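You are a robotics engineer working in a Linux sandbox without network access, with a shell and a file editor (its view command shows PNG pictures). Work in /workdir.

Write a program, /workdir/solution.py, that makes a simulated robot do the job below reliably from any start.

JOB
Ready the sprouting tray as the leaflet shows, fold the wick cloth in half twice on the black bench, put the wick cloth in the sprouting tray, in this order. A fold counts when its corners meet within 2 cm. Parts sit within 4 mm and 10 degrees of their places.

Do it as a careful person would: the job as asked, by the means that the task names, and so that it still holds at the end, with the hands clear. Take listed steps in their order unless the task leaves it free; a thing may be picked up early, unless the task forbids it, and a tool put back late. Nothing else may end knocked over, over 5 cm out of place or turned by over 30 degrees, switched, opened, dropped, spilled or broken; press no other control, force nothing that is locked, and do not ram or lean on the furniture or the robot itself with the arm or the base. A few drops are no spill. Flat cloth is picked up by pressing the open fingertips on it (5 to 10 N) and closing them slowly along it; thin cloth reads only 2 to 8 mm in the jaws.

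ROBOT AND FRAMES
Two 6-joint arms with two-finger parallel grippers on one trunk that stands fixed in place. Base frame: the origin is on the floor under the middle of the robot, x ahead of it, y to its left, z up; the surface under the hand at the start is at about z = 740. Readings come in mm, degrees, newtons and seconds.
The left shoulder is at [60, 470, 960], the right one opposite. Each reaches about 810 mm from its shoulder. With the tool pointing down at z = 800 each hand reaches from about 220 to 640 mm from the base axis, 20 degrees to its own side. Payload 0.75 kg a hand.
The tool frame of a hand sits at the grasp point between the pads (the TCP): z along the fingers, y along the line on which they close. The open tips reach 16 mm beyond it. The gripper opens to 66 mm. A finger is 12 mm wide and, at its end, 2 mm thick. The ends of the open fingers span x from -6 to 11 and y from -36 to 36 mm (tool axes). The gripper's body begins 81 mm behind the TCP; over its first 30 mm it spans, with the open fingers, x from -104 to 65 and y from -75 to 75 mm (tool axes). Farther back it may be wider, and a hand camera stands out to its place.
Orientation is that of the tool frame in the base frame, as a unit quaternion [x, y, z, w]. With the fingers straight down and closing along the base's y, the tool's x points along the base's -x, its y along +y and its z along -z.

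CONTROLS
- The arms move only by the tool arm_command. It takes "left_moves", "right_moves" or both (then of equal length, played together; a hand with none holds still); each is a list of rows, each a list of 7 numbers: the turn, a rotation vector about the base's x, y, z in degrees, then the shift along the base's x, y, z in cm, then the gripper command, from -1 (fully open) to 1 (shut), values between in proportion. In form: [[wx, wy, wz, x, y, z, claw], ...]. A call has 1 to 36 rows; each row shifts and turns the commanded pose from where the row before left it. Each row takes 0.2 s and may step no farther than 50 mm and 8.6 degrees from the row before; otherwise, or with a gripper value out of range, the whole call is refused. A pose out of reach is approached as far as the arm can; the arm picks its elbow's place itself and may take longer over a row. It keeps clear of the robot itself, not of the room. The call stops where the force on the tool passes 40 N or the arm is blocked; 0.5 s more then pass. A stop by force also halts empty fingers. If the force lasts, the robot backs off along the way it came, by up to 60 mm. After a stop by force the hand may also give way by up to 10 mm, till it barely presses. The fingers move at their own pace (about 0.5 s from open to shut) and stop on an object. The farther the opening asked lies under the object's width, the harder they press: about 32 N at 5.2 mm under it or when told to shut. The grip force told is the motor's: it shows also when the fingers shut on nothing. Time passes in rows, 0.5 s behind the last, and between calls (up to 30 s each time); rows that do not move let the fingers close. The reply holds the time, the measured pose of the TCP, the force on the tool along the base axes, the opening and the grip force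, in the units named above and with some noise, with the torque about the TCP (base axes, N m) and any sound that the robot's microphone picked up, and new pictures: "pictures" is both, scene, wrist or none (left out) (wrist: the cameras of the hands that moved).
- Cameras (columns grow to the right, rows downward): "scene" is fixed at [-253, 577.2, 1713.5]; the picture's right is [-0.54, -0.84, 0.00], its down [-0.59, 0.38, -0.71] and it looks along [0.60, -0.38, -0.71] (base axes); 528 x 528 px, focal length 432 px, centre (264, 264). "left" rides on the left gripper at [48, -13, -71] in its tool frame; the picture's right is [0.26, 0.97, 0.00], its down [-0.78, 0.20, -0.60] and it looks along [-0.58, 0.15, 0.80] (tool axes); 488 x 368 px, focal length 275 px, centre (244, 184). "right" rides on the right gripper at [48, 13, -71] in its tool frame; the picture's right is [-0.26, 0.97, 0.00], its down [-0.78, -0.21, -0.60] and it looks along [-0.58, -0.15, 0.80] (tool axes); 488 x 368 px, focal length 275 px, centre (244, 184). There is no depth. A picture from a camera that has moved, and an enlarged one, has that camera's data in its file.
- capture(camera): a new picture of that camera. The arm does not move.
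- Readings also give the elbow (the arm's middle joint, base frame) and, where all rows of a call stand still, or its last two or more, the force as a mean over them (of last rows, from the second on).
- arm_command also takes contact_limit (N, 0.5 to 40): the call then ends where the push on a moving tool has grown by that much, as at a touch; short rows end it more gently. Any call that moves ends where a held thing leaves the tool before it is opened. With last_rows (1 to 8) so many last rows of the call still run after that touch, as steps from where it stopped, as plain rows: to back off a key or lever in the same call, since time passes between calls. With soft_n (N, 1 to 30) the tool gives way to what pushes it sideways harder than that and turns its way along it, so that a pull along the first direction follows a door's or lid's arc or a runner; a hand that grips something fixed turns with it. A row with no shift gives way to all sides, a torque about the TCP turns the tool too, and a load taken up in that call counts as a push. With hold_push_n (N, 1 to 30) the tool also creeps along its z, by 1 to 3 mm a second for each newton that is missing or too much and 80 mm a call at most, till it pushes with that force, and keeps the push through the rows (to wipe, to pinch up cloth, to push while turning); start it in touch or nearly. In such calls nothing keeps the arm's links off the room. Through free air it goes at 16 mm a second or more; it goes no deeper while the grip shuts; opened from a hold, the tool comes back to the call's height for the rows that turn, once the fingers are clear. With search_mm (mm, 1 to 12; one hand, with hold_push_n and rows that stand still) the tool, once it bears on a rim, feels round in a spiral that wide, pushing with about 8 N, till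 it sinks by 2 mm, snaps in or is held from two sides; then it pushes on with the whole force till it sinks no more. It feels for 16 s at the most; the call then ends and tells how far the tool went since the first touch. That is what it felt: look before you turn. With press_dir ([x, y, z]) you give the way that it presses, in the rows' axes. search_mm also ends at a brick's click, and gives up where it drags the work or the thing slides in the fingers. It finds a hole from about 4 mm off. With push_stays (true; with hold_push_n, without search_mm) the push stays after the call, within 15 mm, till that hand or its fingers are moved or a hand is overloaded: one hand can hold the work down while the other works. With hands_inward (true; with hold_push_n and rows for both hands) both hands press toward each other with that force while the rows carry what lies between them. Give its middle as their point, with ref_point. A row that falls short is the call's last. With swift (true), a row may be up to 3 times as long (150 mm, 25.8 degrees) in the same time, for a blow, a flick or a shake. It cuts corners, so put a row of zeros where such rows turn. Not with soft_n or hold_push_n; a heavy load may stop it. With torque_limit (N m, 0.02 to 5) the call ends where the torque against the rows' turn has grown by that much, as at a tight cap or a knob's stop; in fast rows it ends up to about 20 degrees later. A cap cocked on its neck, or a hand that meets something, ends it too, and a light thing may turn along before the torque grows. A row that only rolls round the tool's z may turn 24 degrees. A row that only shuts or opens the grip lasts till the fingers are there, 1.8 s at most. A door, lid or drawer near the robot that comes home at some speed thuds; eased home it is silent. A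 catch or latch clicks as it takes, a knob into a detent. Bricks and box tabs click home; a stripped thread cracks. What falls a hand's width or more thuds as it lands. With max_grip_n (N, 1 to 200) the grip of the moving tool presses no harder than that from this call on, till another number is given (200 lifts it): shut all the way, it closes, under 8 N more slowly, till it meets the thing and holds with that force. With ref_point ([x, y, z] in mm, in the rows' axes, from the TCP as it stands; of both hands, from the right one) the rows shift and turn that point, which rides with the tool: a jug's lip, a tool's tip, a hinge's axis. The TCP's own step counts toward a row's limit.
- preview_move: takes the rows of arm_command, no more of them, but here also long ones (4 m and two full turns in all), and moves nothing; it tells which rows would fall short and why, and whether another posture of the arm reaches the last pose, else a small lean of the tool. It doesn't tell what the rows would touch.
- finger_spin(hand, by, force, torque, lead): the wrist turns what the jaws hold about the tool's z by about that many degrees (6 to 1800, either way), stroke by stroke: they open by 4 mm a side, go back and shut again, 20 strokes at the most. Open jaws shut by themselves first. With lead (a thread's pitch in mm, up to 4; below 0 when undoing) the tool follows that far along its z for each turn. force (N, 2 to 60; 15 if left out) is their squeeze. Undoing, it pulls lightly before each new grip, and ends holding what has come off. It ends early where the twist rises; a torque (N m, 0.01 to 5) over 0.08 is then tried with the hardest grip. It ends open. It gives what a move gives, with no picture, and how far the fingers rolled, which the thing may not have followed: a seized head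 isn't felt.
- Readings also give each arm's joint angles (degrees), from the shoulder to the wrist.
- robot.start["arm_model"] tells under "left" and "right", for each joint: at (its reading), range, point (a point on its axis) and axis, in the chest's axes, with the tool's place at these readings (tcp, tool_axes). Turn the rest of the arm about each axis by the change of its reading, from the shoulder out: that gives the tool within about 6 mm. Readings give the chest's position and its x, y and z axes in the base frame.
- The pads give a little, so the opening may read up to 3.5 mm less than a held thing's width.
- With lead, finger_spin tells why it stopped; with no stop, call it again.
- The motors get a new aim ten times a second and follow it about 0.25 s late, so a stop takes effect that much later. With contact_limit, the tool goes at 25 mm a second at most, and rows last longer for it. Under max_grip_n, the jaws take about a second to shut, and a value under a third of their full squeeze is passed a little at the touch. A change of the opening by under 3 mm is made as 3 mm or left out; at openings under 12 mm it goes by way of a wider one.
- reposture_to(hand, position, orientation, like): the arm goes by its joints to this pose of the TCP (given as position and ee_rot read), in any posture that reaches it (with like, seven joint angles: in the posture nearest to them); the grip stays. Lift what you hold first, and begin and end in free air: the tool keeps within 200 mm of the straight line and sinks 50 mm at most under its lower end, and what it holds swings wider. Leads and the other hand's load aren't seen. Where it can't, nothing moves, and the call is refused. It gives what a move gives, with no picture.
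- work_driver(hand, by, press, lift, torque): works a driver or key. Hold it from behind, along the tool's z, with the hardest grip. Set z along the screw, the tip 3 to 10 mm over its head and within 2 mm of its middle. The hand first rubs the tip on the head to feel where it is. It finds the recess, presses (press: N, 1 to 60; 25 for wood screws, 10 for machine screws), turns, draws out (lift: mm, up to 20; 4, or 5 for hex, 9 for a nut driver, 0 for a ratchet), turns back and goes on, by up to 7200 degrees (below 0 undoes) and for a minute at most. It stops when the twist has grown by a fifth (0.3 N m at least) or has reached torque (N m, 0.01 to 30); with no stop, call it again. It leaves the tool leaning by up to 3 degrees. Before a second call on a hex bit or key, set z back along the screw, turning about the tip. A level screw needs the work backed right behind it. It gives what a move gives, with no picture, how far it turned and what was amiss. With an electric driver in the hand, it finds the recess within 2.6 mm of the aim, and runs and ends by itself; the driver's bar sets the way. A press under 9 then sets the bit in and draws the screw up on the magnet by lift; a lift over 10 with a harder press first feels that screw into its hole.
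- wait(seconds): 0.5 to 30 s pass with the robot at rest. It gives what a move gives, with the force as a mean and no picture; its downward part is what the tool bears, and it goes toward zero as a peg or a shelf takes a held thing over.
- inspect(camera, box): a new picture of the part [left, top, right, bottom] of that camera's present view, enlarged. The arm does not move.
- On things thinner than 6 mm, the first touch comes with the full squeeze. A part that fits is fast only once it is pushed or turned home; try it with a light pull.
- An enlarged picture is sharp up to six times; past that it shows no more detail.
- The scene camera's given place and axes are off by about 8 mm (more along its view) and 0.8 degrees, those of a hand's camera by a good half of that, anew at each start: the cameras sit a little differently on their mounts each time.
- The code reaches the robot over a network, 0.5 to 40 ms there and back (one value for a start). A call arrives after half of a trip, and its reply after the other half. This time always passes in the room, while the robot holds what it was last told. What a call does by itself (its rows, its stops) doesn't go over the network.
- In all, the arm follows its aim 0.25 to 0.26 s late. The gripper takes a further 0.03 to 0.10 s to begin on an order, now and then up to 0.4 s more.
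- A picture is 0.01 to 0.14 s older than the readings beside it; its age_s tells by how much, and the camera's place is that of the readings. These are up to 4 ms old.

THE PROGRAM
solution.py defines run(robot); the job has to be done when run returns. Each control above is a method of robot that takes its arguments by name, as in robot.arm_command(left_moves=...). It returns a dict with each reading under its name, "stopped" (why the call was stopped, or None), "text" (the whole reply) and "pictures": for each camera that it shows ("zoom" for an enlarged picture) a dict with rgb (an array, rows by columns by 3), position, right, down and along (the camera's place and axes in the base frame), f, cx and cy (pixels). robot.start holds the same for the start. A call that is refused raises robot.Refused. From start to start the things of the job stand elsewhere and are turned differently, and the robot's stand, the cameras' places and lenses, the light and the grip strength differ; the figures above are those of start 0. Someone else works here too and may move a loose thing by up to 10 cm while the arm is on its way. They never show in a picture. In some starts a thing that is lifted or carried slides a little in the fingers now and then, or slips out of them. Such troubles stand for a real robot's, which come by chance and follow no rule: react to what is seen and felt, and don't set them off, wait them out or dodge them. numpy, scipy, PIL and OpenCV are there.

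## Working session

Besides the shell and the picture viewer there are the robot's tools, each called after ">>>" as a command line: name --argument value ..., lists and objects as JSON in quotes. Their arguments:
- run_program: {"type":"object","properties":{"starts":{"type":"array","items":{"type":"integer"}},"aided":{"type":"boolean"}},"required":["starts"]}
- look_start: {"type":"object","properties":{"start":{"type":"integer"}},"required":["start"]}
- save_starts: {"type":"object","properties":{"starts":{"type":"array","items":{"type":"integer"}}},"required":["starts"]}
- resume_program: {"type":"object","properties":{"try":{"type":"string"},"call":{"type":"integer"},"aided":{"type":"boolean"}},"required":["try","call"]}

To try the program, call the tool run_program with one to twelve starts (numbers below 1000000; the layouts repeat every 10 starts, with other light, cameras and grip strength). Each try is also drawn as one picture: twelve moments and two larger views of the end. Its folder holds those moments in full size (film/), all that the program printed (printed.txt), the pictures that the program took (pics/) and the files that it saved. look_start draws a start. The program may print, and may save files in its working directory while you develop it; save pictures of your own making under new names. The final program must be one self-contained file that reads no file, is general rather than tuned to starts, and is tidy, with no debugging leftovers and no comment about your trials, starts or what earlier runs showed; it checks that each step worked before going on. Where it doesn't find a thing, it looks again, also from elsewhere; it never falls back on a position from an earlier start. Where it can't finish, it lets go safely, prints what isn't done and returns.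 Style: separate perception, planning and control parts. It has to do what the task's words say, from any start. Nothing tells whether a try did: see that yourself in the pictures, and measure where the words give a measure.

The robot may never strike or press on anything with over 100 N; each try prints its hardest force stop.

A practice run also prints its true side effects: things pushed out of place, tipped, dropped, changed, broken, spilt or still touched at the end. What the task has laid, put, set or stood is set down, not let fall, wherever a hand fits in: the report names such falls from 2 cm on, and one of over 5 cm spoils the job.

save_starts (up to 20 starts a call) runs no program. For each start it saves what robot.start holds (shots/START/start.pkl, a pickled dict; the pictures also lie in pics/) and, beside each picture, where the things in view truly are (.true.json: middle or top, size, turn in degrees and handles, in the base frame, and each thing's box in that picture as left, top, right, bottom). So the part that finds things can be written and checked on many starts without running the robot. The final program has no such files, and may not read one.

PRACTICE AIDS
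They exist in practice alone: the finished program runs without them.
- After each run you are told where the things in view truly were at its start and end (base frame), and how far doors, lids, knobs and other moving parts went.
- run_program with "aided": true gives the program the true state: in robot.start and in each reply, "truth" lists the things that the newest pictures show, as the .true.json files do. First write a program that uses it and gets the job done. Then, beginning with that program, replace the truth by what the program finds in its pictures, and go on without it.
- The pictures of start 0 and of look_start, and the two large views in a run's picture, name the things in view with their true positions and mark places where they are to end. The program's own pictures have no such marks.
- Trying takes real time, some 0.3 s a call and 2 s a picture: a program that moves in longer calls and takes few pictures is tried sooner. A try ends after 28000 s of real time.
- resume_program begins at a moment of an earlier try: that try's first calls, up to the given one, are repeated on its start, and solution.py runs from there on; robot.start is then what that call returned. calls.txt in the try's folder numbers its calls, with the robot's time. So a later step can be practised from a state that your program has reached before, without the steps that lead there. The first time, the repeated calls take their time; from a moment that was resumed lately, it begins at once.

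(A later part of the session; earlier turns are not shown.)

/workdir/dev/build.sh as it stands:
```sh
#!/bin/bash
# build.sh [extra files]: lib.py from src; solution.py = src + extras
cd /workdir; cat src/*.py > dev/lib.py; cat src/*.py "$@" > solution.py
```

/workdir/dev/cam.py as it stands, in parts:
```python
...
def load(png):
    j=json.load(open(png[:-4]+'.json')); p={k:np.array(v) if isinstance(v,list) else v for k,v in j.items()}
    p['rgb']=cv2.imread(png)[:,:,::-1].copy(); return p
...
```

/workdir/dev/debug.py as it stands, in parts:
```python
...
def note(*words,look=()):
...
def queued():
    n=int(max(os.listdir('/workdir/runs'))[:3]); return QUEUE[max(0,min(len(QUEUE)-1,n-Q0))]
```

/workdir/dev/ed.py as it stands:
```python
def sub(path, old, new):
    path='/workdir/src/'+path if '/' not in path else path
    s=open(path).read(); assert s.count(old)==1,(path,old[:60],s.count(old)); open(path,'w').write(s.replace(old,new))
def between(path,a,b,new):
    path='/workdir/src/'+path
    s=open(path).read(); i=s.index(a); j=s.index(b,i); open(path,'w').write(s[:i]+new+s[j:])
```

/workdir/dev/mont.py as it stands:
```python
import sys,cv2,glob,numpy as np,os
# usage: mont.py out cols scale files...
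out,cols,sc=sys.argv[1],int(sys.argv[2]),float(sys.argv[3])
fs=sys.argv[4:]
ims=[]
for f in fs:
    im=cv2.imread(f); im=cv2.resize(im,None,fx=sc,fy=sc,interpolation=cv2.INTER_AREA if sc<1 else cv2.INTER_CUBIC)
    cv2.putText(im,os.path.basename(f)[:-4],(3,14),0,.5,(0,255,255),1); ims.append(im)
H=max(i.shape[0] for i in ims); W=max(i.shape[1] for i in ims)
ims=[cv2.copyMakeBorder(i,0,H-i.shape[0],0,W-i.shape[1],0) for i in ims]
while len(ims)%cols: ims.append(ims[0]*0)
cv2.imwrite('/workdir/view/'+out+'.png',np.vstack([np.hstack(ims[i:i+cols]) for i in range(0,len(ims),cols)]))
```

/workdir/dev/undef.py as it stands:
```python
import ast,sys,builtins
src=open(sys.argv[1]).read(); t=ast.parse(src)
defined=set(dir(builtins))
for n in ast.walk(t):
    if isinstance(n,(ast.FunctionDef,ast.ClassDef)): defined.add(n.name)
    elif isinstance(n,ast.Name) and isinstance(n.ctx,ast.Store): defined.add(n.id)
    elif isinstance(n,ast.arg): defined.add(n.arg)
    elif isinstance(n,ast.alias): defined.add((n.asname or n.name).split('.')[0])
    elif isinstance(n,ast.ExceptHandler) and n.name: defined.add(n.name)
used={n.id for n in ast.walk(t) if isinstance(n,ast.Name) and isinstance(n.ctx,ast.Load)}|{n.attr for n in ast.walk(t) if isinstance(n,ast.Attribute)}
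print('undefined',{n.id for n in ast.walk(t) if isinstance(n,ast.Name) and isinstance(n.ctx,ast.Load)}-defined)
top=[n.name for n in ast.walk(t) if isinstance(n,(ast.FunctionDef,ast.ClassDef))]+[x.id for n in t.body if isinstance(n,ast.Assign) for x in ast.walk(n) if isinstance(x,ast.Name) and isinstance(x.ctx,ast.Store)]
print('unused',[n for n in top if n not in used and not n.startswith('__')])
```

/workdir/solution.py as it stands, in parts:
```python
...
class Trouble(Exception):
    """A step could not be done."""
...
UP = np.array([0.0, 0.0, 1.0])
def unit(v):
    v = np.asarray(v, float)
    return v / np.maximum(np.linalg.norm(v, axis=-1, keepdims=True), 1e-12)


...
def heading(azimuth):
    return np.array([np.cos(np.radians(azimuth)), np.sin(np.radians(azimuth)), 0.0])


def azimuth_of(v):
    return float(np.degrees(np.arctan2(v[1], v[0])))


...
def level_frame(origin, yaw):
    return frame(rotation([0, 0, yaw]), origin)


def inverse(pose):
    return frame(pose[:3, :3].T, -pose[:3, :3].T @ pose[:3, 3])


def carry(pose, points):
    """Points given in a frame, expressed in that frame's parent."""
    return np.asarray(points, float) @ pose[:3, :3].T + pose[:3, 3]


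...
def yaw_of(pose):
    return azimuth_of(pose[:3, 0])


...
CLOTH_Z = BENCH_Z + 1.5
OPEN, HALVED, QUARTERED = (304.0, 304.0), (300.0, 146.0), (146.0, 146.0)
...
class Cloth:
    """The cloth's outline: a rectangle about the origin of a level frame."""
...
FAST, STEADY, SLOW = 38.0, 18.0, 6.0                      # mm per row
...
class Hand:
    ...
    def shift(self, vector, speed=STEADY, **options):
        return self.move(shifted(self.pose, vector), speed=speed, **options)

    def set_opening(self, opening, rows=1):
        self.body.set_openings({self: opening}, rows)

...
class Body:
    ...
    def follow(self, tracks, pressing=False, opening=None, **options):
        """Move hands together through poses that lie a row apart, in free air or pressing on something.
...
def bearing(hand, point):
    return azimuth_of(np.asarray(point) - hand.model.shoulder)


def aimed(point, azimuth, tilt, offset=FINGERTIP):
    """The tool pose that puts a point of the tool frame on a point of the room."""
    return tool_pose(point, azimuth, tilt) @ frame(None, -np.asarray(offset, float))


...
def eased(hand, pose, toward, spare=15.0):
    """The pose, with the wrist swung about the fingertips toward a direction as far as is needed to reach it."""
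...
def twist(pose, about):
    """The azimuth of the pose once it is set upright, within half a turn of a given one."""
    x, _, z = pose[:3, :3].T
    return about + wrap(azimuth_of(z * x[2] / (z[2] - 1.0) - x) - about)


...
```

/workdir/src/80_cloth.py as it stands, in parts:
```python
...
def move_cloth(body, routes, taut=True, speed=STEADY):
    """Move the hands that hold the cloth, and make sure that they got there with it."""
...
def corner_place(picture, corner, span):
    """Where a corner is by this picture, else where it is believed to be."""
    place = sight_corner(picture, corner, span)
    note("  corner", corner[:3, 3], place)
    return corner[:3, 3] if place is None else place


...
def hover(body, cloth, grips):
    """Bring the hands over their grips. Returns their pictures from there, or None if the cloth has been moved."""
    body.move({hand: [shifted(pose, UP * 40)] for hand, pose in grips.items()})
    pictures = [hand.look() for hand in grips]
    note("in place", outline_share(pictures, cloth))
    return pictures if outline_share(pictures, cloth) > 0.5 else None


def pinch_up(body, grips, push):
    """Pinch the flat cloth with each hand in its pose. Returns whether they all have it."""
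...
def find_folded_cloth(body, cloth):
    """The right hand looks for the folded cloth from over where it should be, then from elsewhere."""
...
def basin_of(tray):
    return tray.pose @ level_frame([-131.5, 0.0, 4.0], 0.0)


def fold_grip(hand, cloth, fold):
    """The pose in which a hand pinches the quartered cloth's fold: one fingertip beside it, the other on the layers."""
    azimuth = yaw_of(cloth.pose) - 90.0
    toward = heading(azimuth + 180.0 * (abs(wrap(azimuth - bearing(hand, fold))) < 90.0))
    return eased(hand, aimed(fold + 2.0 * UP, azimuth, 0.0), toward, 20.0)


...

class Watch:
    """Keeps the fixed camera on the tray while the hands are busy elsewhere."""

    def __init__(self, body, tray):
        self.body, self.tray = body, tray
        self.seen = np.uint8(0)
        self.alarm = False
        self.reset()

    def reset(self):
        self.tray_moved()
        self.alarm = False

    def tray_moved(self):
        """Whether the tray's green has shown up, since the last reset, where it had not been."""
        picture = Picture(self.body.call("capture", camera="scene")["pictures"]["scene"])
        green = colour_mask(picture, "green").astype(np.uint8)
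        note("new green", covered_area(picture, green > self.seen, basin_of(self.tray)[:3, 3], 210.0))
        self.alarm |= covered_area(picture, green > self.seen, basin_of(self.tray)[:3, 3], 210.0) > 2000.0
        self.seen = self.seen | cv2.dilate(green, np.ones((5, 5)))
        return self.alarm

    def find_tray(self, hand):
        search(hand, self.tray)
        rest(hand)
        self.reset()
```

View /workdir/view/a.png

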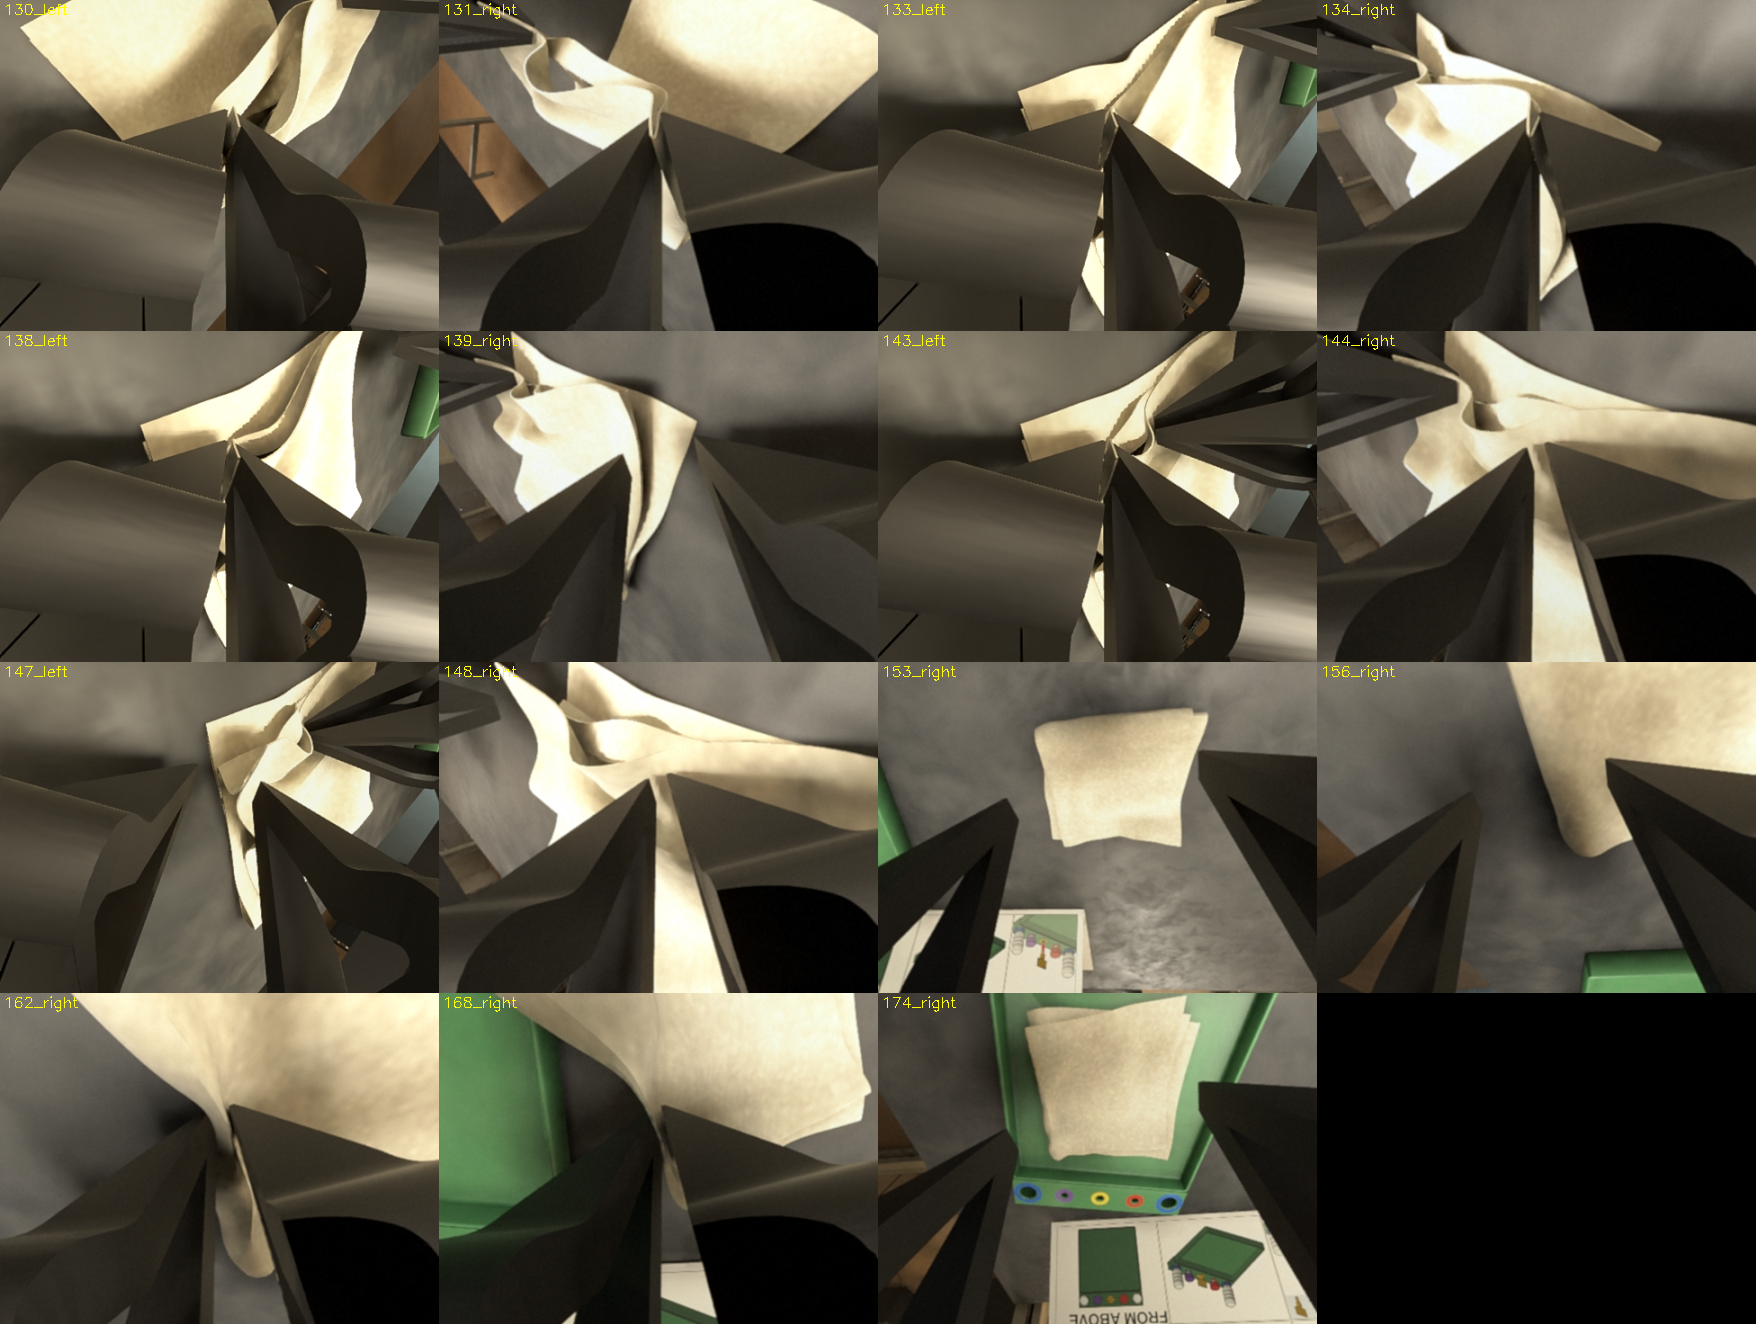

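```bash
cd /workdir && cat dev/shift.py; python3 dev/shift.py 92 2>&1 | cut -c1-200 | tail -120; grep -h -A1 -B1 "\] landed" runs/10[3-7]*/notes.txt | grep -v TRUE | sed 's/array//g' | cut -c1-150
```

```text
import re,sys,glob,os,numpy as np
np.set_printoptions(precision=0,suppress=True,linewidth=200)
for d in sorted(glob.glob('/workdir/runs/*')):
    if int(os.path.basename(d)[:3])<int(sys.argv[1]) or not os.path.exists(d+'/notes.txt'): continue
    L=open(d+'/notes.txt').read().split('\n')
    if not any('== put' in l for l in L): continue
    last=None; out=[]; put=False; yaw=None; rows=[]
    for l in L:
        m=re.search(r'TRUE (\S+) top',l)
        if m: last=np.array(eval(m.group(1)),float)
        if '== put' in l: put=True
        if not put or last is None: continue
        m=re.search(r'\] folded \[([^\]]*)\] (\S+)',l)
        if m:
            mid=np.array(m.group(1).split(),float); v=last.mean(0)[:2]-mid[:2]; yaw=np.degrees(np.arctan2(v[1],v[0]))-45; rows.append(('folded',last,yaw))
        m=re.search(r'\] (held|gate) \[([^\]]*)\]',l)
        if m:
            tip=np.array(m.group(2).split(),float); v=last.mean(0)[:2]-tip[:2]; rows.append((m.group(1),last,np.degrees(np.arctan2(v[1],v[0]))-(38 if m.group(1)=='held' else 45)))
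    print(os.path.basename(d))
    for n,c,y in rows:
        a=np.radians(y); R=np.array([[np.cos(a),np.sin(a)],[-np.sin(a),np.cos(a)]]); q=(c[:,:2]-c[:,:2].mean(0))@R.T
        print('   %-7s yaw %4.0f along %s across %s z %s spread %.0f'%(n,y,q[:,0],q[:,1],c[:,2]-740,np.linalg.norm(c[:,None,:2]-c[:,:2],axis=-1).max()))
   held    yaw   17 along [-3.  0.  5. -3.] across [ 4.  1. -1. -4.] z [4. 1. 1. 3.] spread 9
   gate    yaw   87 along [-5.  1.  6. -3.] across [ 7. -1. -1. -5.] z [3. 1. 1. 3.] spread 14
   folded  yaw  105 along [-6.  5.  7. -5.] across [11. -3. -3. -5.] z [5. 5. 5. 7.] spread 19
109_start18
   folded  yaw   23 along [-2.  1.  5. -4.] across [ 3.  1. -1. -3.] z [4. 1. 1. 3.] spread 9
   held    yaw   17 along [-4.  2.  6. -3.] across [ 4.  0. -1. -3.] z [3. 1. 1. 3.] spread 11
   gate    yaw   88 along [-6.  3.  7. -4.] across [ 6. -0. -1. -5.] z [3. 1. 1. 3.] spread 15
   folded  yaw  102 along [-8.  7.  8. -7.] across [11. -1. -4. -6.] z [5. 5. 6. 7.] spread 22
110_start18
   folded  yaw   23 along [-2.  1.  5. -4.] across [ 3.  1. -1. -3.] z [4. 1. 1. 3.] spread 9
   held    yaw   17 along [-3.  1.  5. -3.] across [ 4.  0. -1. -3.] z [3. 1. 1. 3.] spread 9
   gate    yaw   85 along [-8.  3.  7. -2.] across [11. -2. -3. -6.] z [2. 1. 1. 3.] spread 20
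   folded  yaw  104 along [-8.  6.  7. -5.] across [14. -4. -5. -5.] z [5. 5. 5. 7.] spread 24
111_start18
   folded  yaw   23 along [-2.  1.  5. -4.] across [ 3.  1. -1. -3.] z [4. 1. 1. 3.] spread 9
   held    yaw   17 along [-4.  2.  6. -4.] across [ 5.  0. -1. -4.] z [3. 1. 1. 3.] spread 12
   gate    yaw   95 along [-14.   8.  12.  -6.] across [10. -1. -2. -7.] z [1. 1. 1. 3.] spread 29
   folded  yaw   98 along [-17.  13.  12.  -8.] across [13. -2. -3. -8.] z [5. 5. 6. 9.] spread 34
112_start18
   folded  yaw   23 along [-2.  1.  5. -4.] across [ 3.  1. -1. -3.] z [4. 1. 1. 3.] spread 9
   held    yaw   15 along [-5.  3.  7. -4.] across [ 5.  0. -1. -4.] z [3. 1. 1. 3.] spread 13
   gate    yaw   85 along [-17.   8.  12.  -2.] across [14. -3. -3. -8.] z [1. 1. 1. 4.] spread 34
   folded  yaw   96 along [-18.  11.  11.  -5.] across [16. -3. -5. -8.] z [ 5.  5.  6. 10.] spread 36
113_start18
   folded  yaw   23 along [-2.  1.  5. -4.] across [ 3.  1. -1. -3.] z [4. 1. 1. 3.] spread 9
   held    yaw   17 along [-2.  1.  5. -4.] across [ 3.  1. -0. -3.] z [4. 1. 1. 3.] spread 9
   gate    yaw   81 along [-4.  1.  5. -3.] across [ 5. -0. -1. -4.] z [3. 1. 1. 3.] spread 11
   folded  yaw   95 along [-6.  3.  6. -4.] across [10. -2. -3. -5.] z [6. 5. 5. 7.] spread 18
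114_start18
   folded  yaw   21 along [-2.  1.  5. -4.] across [ 3.  1. -1. -3.] z [4. 1. 1. 3.] spread 9
   held    yaw   17 along [-10.   3.   7.   0.] across [11. -2. -3. -6.] z [2. 1. 1. 4.] spread 23
   gate    yaw   54 along [-14.   3.   8.   3.] across [13. -3. -3. -7.] z [1. 1. 1. 3.] spread 27
   folded  yaw   77 along [-6. -1.  5.  2.] across [ 6. -1. -3. -2.] z [7. 5. 5. 9.] spread 14
   folded  yaw   88 along [-5. -1.  4.  1.] across [ 7. -1. -4. -3.] z [7. 5. 5. 9.] spread 14
115_start18
   folded  yaw   23 along [-2.  1.  5. -4.] across [ 3.  1. -1. -3.] z [4. 1. 1. 3.] spread 9
   held    yaw   16 along [-2.  0.  5. -4.] across [ 4. -0. -0. -3.] z [3. 1. 1. 3.] spread 9
   gate    yaw  102 along [-3.  1.  6. -3.] across [ 9. -1. -2. -5.] z [2. 1. 1. 3.] spread 14
   folded  yaw  107 along [-6.  5.  6. -4.] across [12. -3. -4. -5.] z [5. 5. 5. 7.] spread 20
118_start18
   folded  yaw   23 along [-2.  1.  5. -4.] across [ 3.  1. -1. -3.] z [4. 1. 1. 3.] spread 9
   held    yaw    9 along [-3.  0.  5. -3.] across [ 3.  0.  0. -3.] z [4. 1. 1. 3.] spread 9
   gate    yaw   80 along [-16.   8.  13.  -5.] across [14. -4. -4. -5.] z [1. 1. 1. 4.] spread 35
   folded  yaw   99 along [-12.   8.  11.  -7.] across [18. -7. -7. -4.] z [5. 5. 5. 8.] spread 34
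119_start18
   folded  yaw   23 along [-2.  1.  5. -4.] across [ 3.  1. -1. -3.] z [4. 1. 1. 3.] spread 9
   held    yaw   21 along [-1.  1.  4. -4.] across [ 3.  1. -1. -3.] z [3. 1. 1. 2.] spread 9
   gate    yaw   57 along [-10.   4.   7.  -1.] across [13. -3. -3. -7.] z [1. 1. 1. 4.] spread 24
   folded  yaw   70 along [-18.   9.  10.   0.] across [21. -7. -7. -7.] z [ 5. 13. 13. 10.] spread 40
120_start18
   folded  yaw   23 along [-2.  1.  5. -4.] across [ 3.  1. -1. -3.] z [4. 1. 1. 3.] spread 9
   held    yaw   21 along [-5.  2.  7. -4.] across [ 4.  0. -0. -4.] z [3. 1. 1. 3.] spread 12
   gate    yaw   97 along [-8.  6. 10. -8.] across [ 6. -0. -1. -5.] z [3. 1. 1. 3.] spread 19
   folded  yaw   96 along [-14.  11.  12.  -9.] across [10. -1. -3. -6.] z [6. 5. 5. 7.] spread 30
121_start18
   folded  yaw   23 along [-2.  1.  5. -4.] across [ 3.  1. -1. -3.] z [4. 1. 1. 3.] spread 9
   held    yaw   19 along [-3.  0.  5. -3.] across [ 3.  0. -0. -3.] z [3. 1. 1. 3.] spread 9
   gate    yaw   81 along [-17.  13.  17. -13.] across [11. -4. -5. -2.] z [2. 1. 1. 2.] spread 38
   folded  yaw   93 along [-24.  20.  21. -17.] across [ 20.  -8. -11.  -1.] z [5. 5. 5. 7.] spread 54
   folded  yaw  102 along [-20.  18.  19. -17.] across [ 23. -11. -14.   2.] z [5. 5. 5. 7.] spread 54
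122_start18
   folded  yaw   23 along [-2.  1.  5. -4.] across [ 3.  1. -1. -3.] z [4. 1. 1. 3.] spread 9
   held    yaw   17 along [-2.  0.  4. -3.] across [ 4. -0. -0. -3.] z [3. 1. 1. 3.] spread 8
   gate    yaw   10 along [-2.  0.  4. -3.] across [ 6. -1. -0. -4.] z [3. 1. 1. 3.] spread 10
   gate    yaw   22 along [-1.  0.  4. -3.] across [ 6. -1. -1. -4.] z [3. 1. 1. 2.] spread 10
   gate    yaw   46 along [ 12. -18.   7.  -2.] across [ 10.   9.  -7. -12.] z [7. 1. 1. 2.] spread 30
   gate    yaw   67 along [-17. -65.  45.  37.] across [ 23. -10.  -3. -10.] z [32. 12.  1.  2.] spread 111
   gate    yaw   58 along [-34. -52.  48.  38.] across [ 4.  4. -0. -8.] z [20. 23.  1.  5.] spread 100
   gate    yaw   60 along [-50. -43.  57.  35.] across [  7.  15.  -5. -17.] z [23.  5. 18. 47.] spread 107
   folded  yaw   68 along [-46. -41.  55.  32.] across [ 17.  20. -12. -25.] z [20.  5. 27. 47.] spread 105
   folded  yaw  108 along [-25. -19.  35.   9.] across [ 43.  42. -44. -40.] z [20.  5. 27. 47.] spread 105
   folded  yaw   99 along [-31. -25.  41.  14.] across [ 39.  39. -39. -39.] z [20.  5. 26. 46.] spread 105
   folded  yaw  104 along [-27. -21.  37.  11.] across [ 41.  41. -42. -40.] z [20.  5. 27. 47.] spread 105
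   folded  yaw  101 along [-30. -24.  40.  14.] across [ 39.  39. -40. -39.] z [20.  5. 27. 47.] spread 105
   folded  yaw  102 along [-29. -23.  39.  12.] across [ 40.  40. -41. -39.] z [20.  5. 27. 47.] spread 105
123_start18
   folded  yaw   23 along [-2.  1.  5. -4.] across [ 3.  1. -1. -3.] z [4. 1. 1. 3.] spread 9
   held    yaw   17 along [-1. -0.  5. -3.] across [ 3.  1. -1. -3.] z [4. 1. 1. 3.] spread 9
   gate    yaw   40 along [-2.  0.  5. -3.] across [ 6. -1. -1. -4.] z [3. 1. 1. 3.] spread 10
   gate    yaw   72 along [-3.  0.  5. -2.] across [ 6. -0. -1. -4.] z [3. 1. 1. 2.] spread 10
   gate    yaw   81 along [-3.  1.  5. -3.] across [ 6. -1. -1. -4.] z [3. 1. 1. 2.] spread 11
   gate    yaw   89 along [-8.  5.  6. -3.] across [ 9. -1. -3. -5.] z [6. 5. 5. 7.] spread 18
124_start18
   folded  yaw   23 along [-2.  1.  5. -4.] across [ 3.  1. -1. -3.] z [4. 1. 1. 3.] spread 9
   held    yaw   18 along [-2.  1.  5. -4.] across [ 2.  1.  0. -3.] z [4. 1. 1. 3.] spread 9
   gate    yaw   37 along [-2.  0.  4. -3.] across [ 3.  1. -0. -3.] z [3. 1. 1. 3.] spread 8
   gate    yaw   66 along [-2.  0.  5. -3.] across [ 4. -0. -0. -4.] z [3. 1. 1. 3.] spread 8
   gate    yaw   73 along [-4.  1.  5. -2.] across [ 4.  0. -0. -5.] z [3. 1. 1. 3.] spread 10
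   gate    yaw   82 along [-8.  3.  7. -2.] across [ 9. -1. -2. -6.] z [6. 5. 5. 7.] spread 18
125_start18
   folded  yaw   23 along [-2.  1.  5. -4.] across [ 3.  1. -1. -3.] z [4. 1. 1. 3.] spread 9
   held    yaw   17 along [-2.  0.  5. -3.] across [ 3.  0. -0. -3.] z [4. 1. 1. 3.] spread 9
   gate    yaw   57 along [-6.  3.  8. -6.] across [ 2.  2.  1. -5.] z [4. 1. 1. 3.] spread 15
   folded  yaw   92 along [-22.  19.  19. -17.] across [17. -8. -9. -0.] z [5. 8. 9. 7.] spread 48
126_start18
   folded  yaw   23 along [-2.  1.  5. -4.] across [ 3.  1. -1. -3.] z [4. 1. 1. 3.] spread 9
   held    yaw    9 along [-3.  0.  5. -3.] across [ 2.  0.  1. -3.] z [4. 1. 1. 3.] spread 9
   gate    yaw   68 along [-4.  1.  5. -2.] across [ 5. -0. -0. -4.] z [3. 1. 1. 3.] spread 10
   folded  yaw  105 along [-6.  4.  7. -5.] across [10. -2. -3. -5.] z [6. 5. 5. 7.] spread 19
127_start18
   folded  yaw   23 along [-2.  1.  5. -4.] across [ 3.  1. -1. -3.] z [4. 1. 1. 3.] spread 9
   held    yaw   16 along [-4.  1.  6. -3.] across [ 3.  1. -1. -3.] z [3. 1. 1. 3.] spread 10
   gate    yaw   71 along [-6.  3.  7. -4.] across [ 5.  0. -0. -5.] z [3. 1. 1. 3.] spread 15
   folded  yaw  101 along [-10.   8.   8.  -7.] across [10. -1. -3. -6.] z [6. 5. 5. 7.] spread 22
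128_start18
   folded  yaw   23 along [-2.  1.  5. -4.] across [ 3.  1. -1. -3.] z [4. 1. 1. 3.] spread 9
   held    yaw   17 along [-4.  3.  7. -5.] across [ 2.  1.  0. -4.] z [4. 1. 1. 3.] spread 12
   gate    yaw   70 along [-5.  3.  7. -6.] across [ 2.  1.  1. -4.] z [3. 1. 1. 3.] spread 14
   folded  yaw   98 along [-11.   9.  11.  -9.] across [ 9. -1. -3. -5.] z [6. 5. 5. 7.] spread 25
129_start18
   folded  yaw   23 along [-2.  1.  5. -4.] across [ 3.  1. -1. -3.] z [4. 1. 1. 3.] spread 9
   held    yaw   14 along [-2. -0.  5. -3.] across [ 3.  1. -1. -3.] z [3. 1. 1. 3.] spread 8
   folded  yaw   70 along [-3.  2.  5. -4.] across [ 6. -0. -1. -5.] z [3. 1. 1. 3.] spread 11
   held    yaw   62 along [-6.  2.  7. -3.] across [ 7. -0. -1. -5.] z [3. 1. 1. 3.] spread 15
   folded  yaw   98 along [-12.  10.  10.  -8.] across [12. -2. -3. -7.] z [5. 5. 5. 7.] spread 27
131_start32
   folded  yaw    6 along [ 2. -5. -0.  3.] across [ 4. -1. -1. -2.] z [21.  1.  2. 10.] spread 9
   held    yaw   -3 along [-3. -3.  3.  3.] across [ 7. -4. -4.  0.] z [14.  1.  2.  4.] spread 12
   gate    yaw  104 along [-8.  3.  7. -1.] across [11. -6. -5. -1.] z [12.  1.  1.  4.] spread 22
   folded  yaw   89 along [-11.   6.   8.  -3.] across [15. -8. -7.  0.] z [14.  5.  6.  7.] spread 29
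[247 336s] landed (([522.4,   8.9, 755.7]), ([527.4,  13.9, 763. ])) (([546.8, -74.7, 758.3]), ([555.1, -84.5, 763. ]))
--
[273 382s] landed (([520.8,   2.8, 758. ]), ([521.7,   5.6, 763. ])) (([546.1, -81.3, 756.4]), ([554.4, -90.1, 763. ]))
--
[234 353s] landed (([516.6,  -3.5, 758.9]), ([518.7,   0.2, 763. ])) (([545.8, -77.7, 757.3]), ([554.4, -87.9, 763. ]))
--
[232 330s] landed (([512.8,  38.9, 757.3]), ([514. ,  41.4, 763. ])) (([539.3, -42.7, 756.9]), ([546.1, -50.7, 763. ]))
--
[220 317s] landed (([513.2,   0.7, 754.7]), ([515.9,  -0.1, 763. ])) (([547.6, -79.1, 756.5]), ([551.7, -82.5, 763. ]))
```

```bash
cd /workdir && sed -n 1,75p src/30_things.py; grep -n "def tool_pose" -A12 src/00_geometry.py; grep -n "def winding" -A8 src/10_model.py; python3 - <<'E'
import json,glob
for s in range(10):
    for f in glob.glob(f'shots/{s}/*scene*.true.json')+glob.glob(f'shots/{s}/pics/*scene*.true.json'):
        d=json.load(open(f)); d=d if isinstance(d,list) else d.get('things',d)
        print(s,[ {k:v for k,v in t.items() if k not in('box',)} for t in d if t['name'] in('sprouting tray',) and 'top' in t or (s==0 and t['name'] in ('drip feeder','sprouting tray'))]); break
E
```

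```text
# ============================================================================
# Perception: the things of the job
# ============================================================================

SOCKET_TOP = 26.0       # height of the tray's and the rack's top over the bench
SEAT = 6.0              # height of a seated part's foot over the bench


@dataclass
class Kind:
    """A kind of part. Its frame has the origin at its foot and z along it."""
    name: str
    colour: str
    solids: list
    width: float        # across the place where it is held
    grip_height: float  # where the pads bear on it
    mark_height: float  # of the middle of its coloured portion
    stem: float         # radius of the portion that enters the socket
    height: float


def dial(name, colour):
    solids = [cylinder(4.0, (0, 20), "metal"), cylinder(7.0, (20, 34), "metal"),
              cylinder(15.0, (33.8, 46.2), colour), cylinder(12.8, (46.7, 46.8), "white")]
    return Kind(name, colour, solids, 30.0, 40.0, 41.0, 4.0, 46.0)


FEEDER = Kind("drip feeder", "blue",
              [cylinder(10.0, (0, 20), "blue"), cylinder(14.0, (20, 31), "blue"),
               cylinder(16.0, (34, 86), "clear", scale=np.inf),
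               *(cylinder(16.1, (z - 0.55, z + 0.55), "blue", scale=2.2) for z in (48, 60, 72))],
              32.0, 54.0, 25.0, 10.0, 86.0)
THERMOMETER = dial("dial thermometer", "red")
METER = dial("moisture meter", "purple")
STAKE = Kind("name stake", "yellow",
             [cylinder(4.0, (0, 20), "yellow"), cylinder(7.0, (20, 34), "yellow"),
              box((-1.5, 1.5), (-15, 15), (34.5, 56), "yellow")],
             30.0, 44.0, 40.0, 4.0, 56.0)


@dataclass
class Socket:
    kind: Kind
    at: tuple
    filled: bool

    @property
    def seat(self):
        return frame(None, [*self.at, SEAT])


class Holder:
    """The tray or the rack. Its frame lies on the bench under the middle socket."""

    def __init__(self, name, body, sockets, ringed):
        self.name, self.body, self.sockets, self.ringed = name, body, sockets, ringed
        self.pose = None

    def solids(self):
        solids = list(self.body)
        for socket in self.sockets:
            kind, top = socket.kind, SOCKET_TOP
            if self.ringed:
                solids.append(cylinder(kind.stem + 7.4, (top, top + 0.1), kind.colour, socket.at))
            if socket.filled:
                solids += [solid.placed(socket.seat) for solid in kind.solids[1:]]
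            elif self.marks():
                solids.append(cylinder(kind.stem + 2.0, (top, top + 0.2), "green" if self.ringed else None, socket.at))
            else:
                solids.append(cylinder(kind.stem + 0.3, (top, top + 0.2), "black", socket.at))
        return solids

    def placed_solids(self):
        return [solid.placed(self.pose) for solid in self.solids()]

104:def tool_pose(point, azimuth, tilt):
105-    """Fingers down, leaning by tilt toward the azimuth, and closing across it."""
106-    axes = rotation([0, 0, azimuth]) @ rotation([0, -tilt, 0]) @ np.diag([-1.0, 1.0, -1.0])
107-    return frame(axes, point)
108-
109-
92:    def winding(self, joints):
93-        """Roughly the tool's azimuth, counted on past half a turn."""
94-        return self.axes[0, 2] * (joints[0] - joints[5] - joints[3] * np.cos(np.radians(joints[4])))
95-
96-    def spare_reach(self, pose):
97-        """How much farther the arm could stretch with the tool in this pose."""
98-        wrist = pose[:3, 3] - self.hand_length * pose[:3, 2] - self.shoulder
99-        out = np.hypot(*wrist[:2])
100-        rise = max(np.arctan2(wrist[2], out), self.least_rise)
0 [{'name': 'sprouting tray', 'centre': [499.0, -375.0, 753.0], 'size': [220.0, 263.0, 26.0], 'yaw': -83.0, 'tilt': 0, 'foot_top_z': [740.0, 766.0]}, {'name': 'drip feeder', 'centre': [655.0, 222.0, 789.0], 'size': [32.0, 32.0, 86.0], 'yaw': -88.0, 'tilt': 0, 'foot_top_z': [746.0, 832.0]}, {'name': 'drip feeder', 'centre': [607.0, 220.0, 789.0], 'size': [32.0, 32.0, 86.0], 'yaw': -88.0, 'tilt': 0, 'foot_top_z': [746.0, 832.0]}, {'name': 'sprouting tray', 'top': [477.0, -378.0, 744.0], 'size': [210.0, 210.0], 'yaw': -83.0}]
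1 [{'name': 'sprouting tray', 'top': [517.0, -424.0, 744.0], 'size': [210.0, 210.0], 'yaw': -73.0}]
2 [{'name': 'sprouting tray', 'top': [485.0, -401.0, 744.0], 'size': [210.0, 210.0], 'yaw': -101.0}]
3 [{'name': 'sprouting tray', 'top': [466.0, -395.0, 744.0], 'size': [210.0, 210.0], 'yaw': -87.0}]
4 [{'name': 'sprouting tray', 'top': [491.0, -419.0, 744.0], 'size': [210.0, 210.0], 'yaw': -91.0}]
5 [{'name': 'sprouting tray', 'top': [519.0, -450.0, 744.0], 'size': [210.0, 210.0], 'yaw': -70.0}]
6 [{'name': 'sprouting tray', 'top': [510.0, -387.0, 744.0], 'size': [210.0, 210.0], 'yaw': -79.0}]
7 [{'name': 'sprouting tray', 'top': [544.0, -391.0, 744.0], 'size': [210.0, 210.0], 'yaw': -85.0}]
8 [{'name': 'sprouting tray', 'top': [439.0, -410.0, 744.0], 'size': [210.0, 210.0], 'yaw': -78.0}]
9 [{'name': 'sprouting tray', 'top': [473.0, -413.0, 744.0], 'size': [210.0, 210.0], 'yaw': -69.0}]
```

```bash
cd /workdir/dev && python3 - <<'E'
from ed import *
between('80_cloth.py','def fold_grip(','class Watch:','''PUT = dict(depth=30.0, opening=50.0, push=13.0, trail=110.0, high=58.0, side=0)


def tip_grip(hand, cloth, tip, depth):
    """The pose in which a hand pinches the quartered cloth across its closed corner, a fingertip on each fold."""
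    azimuth = yaw_of(cloth.corner(-1, -1))
    point = np.r_[tip[:2], CLOTH_Z + 2.0] + depth * heading(azimuth)
    return eased(hand, aimed(point, azimuth, 0.0), -heading(bearing(hand, point)), 20.0)


def pinch_closed_corner(hand, cloth, depth):
    """Pinch the quartered cloth where its two folds meet, that far from the tip. Returns whether the hand has it."""
    corner = cloth.corner(-1, -1)
    hand.aperture = PUT["opening"]
    pictures = hover(hand.body, cloth, {hand: tip_grip(hand, cloth, corner[:3, 3], depth)})
    if pictures is None:
        return False
    tip = corner_place(pictures[0], corner, 20.0)
    return pinch_up(hand.body, {hand: tip_grip(hand, cloth, tip, depth)}, PUT["push"])


def trailing(hand):
    """The level direction from the hand to the cloth that it draws."""
    return heading(twist(hand.pose, 90.0))


def draw_along(hand, points):
    """Draw the held cloth through the points, and turn the hand as the cloth swings round behind it."""
    tail, poses = hand.tip + PUT["trail"] * trailing(hand), []
    for start, end in zip([hand.tip, *points], points):
        for point in np.linspace(start, end, 5)[1:]:
            behind = unit((tail - point) * [1, 1, 0])
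            tail = point + PUT["trail"] * behind
            poses.append(eased(hand, aimed(point, azimuth_of(behind), 0.0), [-1, -0.5, 0]))
    move_cloth(hand.body, {hand: poses}, taut=False, speed=2 * SLOW)


def draw_into_basin(hand, basin, tray_moved):
    """Draw the cloth by its corner over the left rim into the basin, but not into a tray that has been moved."""
    hand.body.follow({hand: [hand.pose] * 2})       # with the push off them, the fingers close fully
    hand.shift(UP * 8.0, SLOW)
    start, gate = carry(inverse(basin), hand.tip - 10.0 * trailing(hand)), np.array([12.0, 165.0, PUT["high"]])
    start[2] = max(start[2], 30.0)
    if start[1] > 230.0:
        draw_along(hand, carry(basin, [start, gate]))
        note("gate", hand.tip, hand.opening, look=[hand])
    if tray_moved():
        hand.shift([0.0, 30.0, CLOTH_Z + 6.0 - hand.tip[2]])
        return
    stages = [stage for stage in ([12, 100, PUT["high"]], [8, 45, 46], [-14, -15, 24]) if stage[1] < start[1] - 20]
    draw_along(hand, carry(basin, [*stages, [-34.0, -62.0, 7.0]]))
    note("gate", hand.tip, hand.opening, look=[hand])


def put_in_tray(body, cloth, tray, watch):
    """Pinch the quartered cloth by its closed corner, lay it in the tray's basin and see that it lies there."""
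    hand = body.hands["right"]
    for attempt in range(6):
        cloth = find_folded_cloth(body, cloth)
        if watch.tray_moved():
            watch.find_tray(hand)
            continue
        miss = carry(inverse(basin_of(tray)), cloth.middle)[:2]
        note("laid", miss, yaw_of(cloth.pose) - yaw_of(basin_of(tray)))
        if np.abs(miss).max() < 40.0:
            return
        if pinch_closed_corner(hand, cloth, PUT["depth"] + attempt):
            note("held", hand.tip, look=[hand])
            with suppress(Dropped):
                draw_into_basin(hand, basin_of(tray), watch.tray_moved)
            middle = np.r_[hand.tip[:2], CLOTH_Z] + 72.0 * trailing(hand)
            cloth = Cloth(level_frame(middle, azimuth_of(trailing(hand)) - 45.0), QUARTERED)
            hand.set_opening(40.0, 3)
            hand.shift(UP * 70.0, 2 * SLOW)
    raise Trouble("the wick cloth does not lie within the tray")


''')
E
cat > cfg.py <<'E'
RESUME=('131_start32','second'); PLAN=['put']; FILM=False
E
sed -i "s/-(38 if m.group(1)=='held' else 45)/-45/" shift.py
cd .. && dev/build.sh dev/debug.py dev/cfg.py && python3 dev/undef.py solution.py; python3 -c "
import pickle;print(pickle.load(open('runs/131_start32/ck_second.pkl','rb'))[1])"; tail -24 runs/131_start32/calls.txt | head -4
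```

```text
undefined {'QUEUE', 'Q0'}
unused ['run', 'truth', 'run', 'queued', 'FOLD_PUSH', 'TRAIL']
127
126 188.6 s arm_command
127 190.6 s arm_command
128 197.0 s arm_command
129 197.0 s capture
```

>>> resume_program --try "131_start32" --call 127 --aided true

```text
start 32: the program ran to its end; ended at 233 s after 23 calls; force stops 0; side effects: none; picture: runs/132_start32/film.png
truly, at the start (base frame, mm): sprouting tray middle [506.0, -405.0, 753.0], turned -101.0 degrees; drip feeder middle [607.0, 220.0, 789.0], turned -91.0 degrees; dial thermometer middle [415.0, 224.0, 769.0], turned -91.0 degrees; name stake middle [511.0, 222.0, 774.0], turned -91.0 degrees; moisture meter middle [463.0, 223.0, 769.0], turned -91.0 degrees; drip feeder middle [559.0, 221.0, 789.0], turned -91.0 degrees; wick cloth middle [486.0, -56.0, 740.0], its own corners [[325.0, 97.0, 741.0], [333.0, -206.0, 741.0], [637.0, -203.0, 741.0], [629.0, 99.0, 741.0]], 100% lying open; black bench top [615.0, -95.0, 740.0], turned -90.0 degrees; sprouting tray top [485.0, -401.0, 744.0], turned -101.0 degrees; leaflet middle [778.0, -296.0, 873.0], turned -90.0 degrees; socket block middle [511.0, 222.0, 753.0], turned -91.0 degrees
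truly, at the end (base frame, mm): sprouting tray middle [506.0, -405.0, 753.0], turned -101.0 degrees; drip feeder middle [615.0, 322.0, 789.0], turned -89.0 degrees; dial thermometer middle [423.0, 318.0, 769.0], turned -89.0 degrees; name stake middle [519.0, 320.0, 774.0], turned -89.0 degrees; moisture meter middle [471.0, 320.0, 769.0], turned -89.0 degrees; drip feeder middle [567.0, 321.0, 789.0], turned -89.0 degrees; wick cloth middle [473.0, -401.0, 749.0], its own corners [[512.0, -305.0, 749.0], [517.0, -313.0, 745.0], [519.0, -313.0, 746.0], [520.0, -314.0, 747.0]], 27% lying open; black bench top [615.0, -95.0, 740.0], turned -90.0 degrees; sprouting tray top [485.0, -401.0, 744.0], turned -101.0 degrees; socket block middle [519.0, 320.0, 753.0], turned -89.0 degrees; leaflet middle [778.0, -296.0, 873.0], turned -90.0 degrees
```

```bash
cd /workdir; cat runs/132*/printed.txt; cat runs/132*/notes.txt | cut -c1-150 | sed 's/array//g'; python3 dev/shift.py 132; python3 dev/mont.py a 3 1.0 $(ls runs/132*/pics/*right.png | tail -6)
```

```text
[127 0s] == put
[129 197s]    TRUE [[547,40,761],[540,34,741],[545,34,742],[548,34,750]] top 765 open 0.26 spread 9
[129 197s] folded [484.9 -38.3 741.5] -0.87 0.97
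[130 197s] new green 0.00
[130 197s] laid [-71.9 359.4] 10.54
[132 199s] in place 0.88
[132 199s]   corner [ 410.8 -110.1  741.5] [ 414.  -105.9  741.5]
[135 204s] down [2.7 0.8 2.3]
[137 212s] pinched (([-1.8,  3.6, -1.3]), 2.4)
[138 212s]    TRUE [[538,47,752],[528,37,741],[534,37,742],[541,40,742]] top 766 open 0.24 spread 14
[138 212s] held [433.8 -81.4 742.2]
[141 221s] moved [-0.1  1.2  3.   1.   1.9 -0.2]
[142 221s]    TRUE [[490,-100,745],[487,-115,741],[490,-110,742],[497,-103,741]] top 822 open 0.23 spread 16
[142 221s] gate [ 528.1 -243.9  805. ] 1.90
[143 221s] new green 0.00
[144 226s] moved [-0.8  3.2  7.3  0.  -0.5  0.6]
[145 226s]    TRUE [[513,-305,749],[517,-313,745],[519,-313,746],[520,-314,747]] top 775 open 0.26 spread 11
[145 226s] gate [ 438.1 -455.6  758.3] 2.00
[149 233s]    TRUE [[512,-305,749],[517,-313,745],[519,-313,746],[520,-314,747]] top 777 open 0.27 spread 12
[149 233s] folded [ 478.6 -405.5  741.5] 22.65 1.00
[150 233s] new green 0.00
[150 233s] laid [-5.4 -1.9] 34.05
[150 233s] == done put 
132_start32
   folded  yaw    6 along [ 2. -5. -0.  3.] across [ 4. -1. -1. -2.] z [21.  1.  2. 10.] spread 9
   held    yaw    5 along [ 3. -8. -2.  6.] across [ 6. -3. -3. -1.] z [12.  1.  2.  2.] spread 14
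   gate    yaw   60 along [ 6. -9. -3.  6.] across [ 4. -1. -1. -3.] z [5. 1. 2. 1.] spread 16
   gate    yaw   16 along [-2. -1.  1.  2.] across [ 7. -2. -2. -3.] z [9. 5. 6. 7.] spread 11
   folded  yaw   23 along [-2. -1.  1.  2.] across [ 8. -2. -2. -4.] z [9. 5. 6. 7.] spread 12
```

View /workdir/view/a.png

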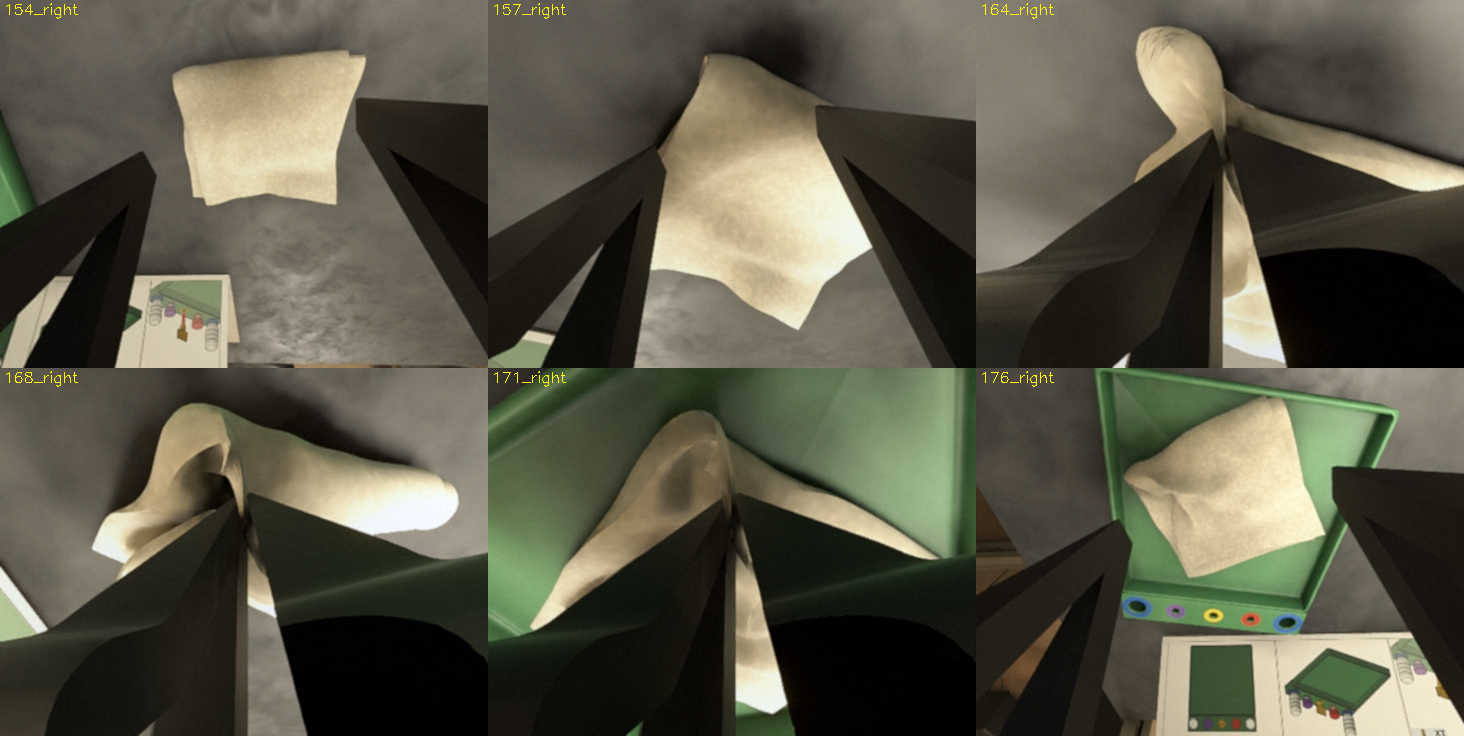

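```bash
cd /workdir && cat > dev/cfg.py <<'E'
RESUME=('131_start32','second'); PLAN=['put']; FILM=False
Q0=133; QUEUE=[dict(depth=23.,opening=56.),dict(depth=36.,opening=64.)]
PUT.update(queued()); print(PUT)
E
dev/build.sh dev/debug.py dev/cfg.py
```

```text
(no output)
```

>>> resume_program --try "131_start32" --call 127 --aided true

```text
start 32: the program ran to its end; ended at 235 s after 22 calls; force stops 0; side effects: none; picture: runs/133_start32/film.png
truly, at the start (base frame, mm): sprouting tray middle [506.0, -405.0, 753.0], turned -101.0 degrees; drip feeder middle [607.0, 220.0, 789.0], turned -91.0 degrees; dial thermometer middle [415.0, 224.0, 769.0], turned -91.0 degrees; name stake middle [511.0, 222.0, 774.0], turned -91.0 degrees; moisture meter middle [463.0, 223.0, 769.0], turned -91.0 degrees; drip feeder middle [559.0, 221.0, 789.0], turned -91.0 degrees; wick cloth middle [486.0, -56.0, 740.0], its own corners [[325.0, 97.0, 741.0], [333.0, -206.0, 741.0], [637.0, -203.0, 741.0], [629.0, 99.0, 741.0]], 100% lying open; black bench top [615.0, -95.0, 740.0], turned -90.0 degrees; sprouting tray top [485.0, -401.0, 744.0], turned -101.0 degrees; leaflet middle [778.0, -296.0, 873.0], turned -90.0 degrees; socket block middle [511.0, 222.0, 753.0], turned -91.0 degrees
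truly, at the end (base frame, mm): sprouting tray middle [506.0, -405.0, 753.0], turned -101.0 degrees; drip feeder middle [615.0, 322.0, 789.0], turned -89.0 degrees; dial thermometer middle [423.0, 318.0, 769.0], turned -89.0 degrees; drip feeder middle [567.0, 321.0, 789.0], turned -89.0 degrees; wick cloth middle [471.0, -396.0, 751.0], its own corners [[515.0, -299.0, 764.0], [517.0, -315.0, 745.0], [522.0, -313.0, 746.0], [523.0, -308.0, 749.0]], 25% lying open; black bench top [615.0, -95.0, 740.0], turned -90.0 degrees; sprouting tray top [485.0, -401.0, 744.0], turned -101.0 degrees; socket block middle [519.0, 320.0, 753.0], turned -89.0 degrees; leaflet middle [778.0, -296.0, 873.0], turned -90.0 degrees
{'depth': 23.0, 'opening': 56.0, 'push': 13.0, 'trail': 110.0, 'high': 58.0, 'side': 0}
```

>>> resume_program --try "131_start32" --call 127 --aided true

```text
start 32: the program ran to its end; ended at 228 s after 22 calls; force stops 0; side effects: none; picture: runs/134_start32/film.png
truly, at the start (base frame, mm): sprouting tray middle [506.0, -405.0, 753.0], turned -101.0 degrees; drip feeder middle [607.0, 220.0, 789.0], turned -91.0 degrees; dial thermometer middle [415.0, 224.0, 769.0], turned -91.0 degrees; name stake middle [511.0, 222.0, 774.0], turned -91.0 degrees; moisture meter middle [463.0, 223.0, 769.0], turned -91.0 degrees; drip feeder middle [559.0, 221.0, 789.0], turned -91.0 degrees; wick cloth middle [486.0, -56.0, 740.0], its own corners [[325.0, 97.0, 741.0], [333.0, -206.0, 741.0], [637.0, -203.0, 741.0], [629.0, 99.0, 741.0]], 100% lying open; black bench top [615.0, -95.0, 740.0], turned -90.0 degrees; sprouting tray top [485.0, -401.0, 744.0], turned -101.0 degrees; leaflet middle [778.0, -296.0, 873.0], turned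 -90.0 degrees; socket block middle [511.0, 222.0, 753.0], turned -91.0 degrees
truly, at the end (base frame, mm): sprouting tray middle [506.0, -405.0, 753.0], turned -101.0 degrees; drip feeder middle [615.0, 322.0, 789.0], turned -89.0 degrees; dial thermometer middle [423.0, 318.0, 769.0], turned -89.0 degrees; drip feeder middle [567.0, 321.0, 789.0], turned -89.0 degrees; wick cloth middle [460.0, -400.0, 754.0], its own corners [[498.0, -303.0, 746.0], [479.0, -322.0, 744.0], [491.0, -310.0, 745.0], [505.0, -310.0, 745.0]], 23% lying open; black bench top [615.0, -95.0, 740.0], turned -90.0 degrees; sprouting tray top [485.0, -401.0, 744.0], turned -101.0 degrees; socket block middle [519.0, 320.0, 753.0], turned -89.0 degrees; leaflet middle [778.0, -296.0, 873.0], turned -90.0 degrees
{'depth': 36.0, 'opening': 64.0, 'push': 13.0, 'trail': 110.0, 'high': 58.0, 'side': 0}
```

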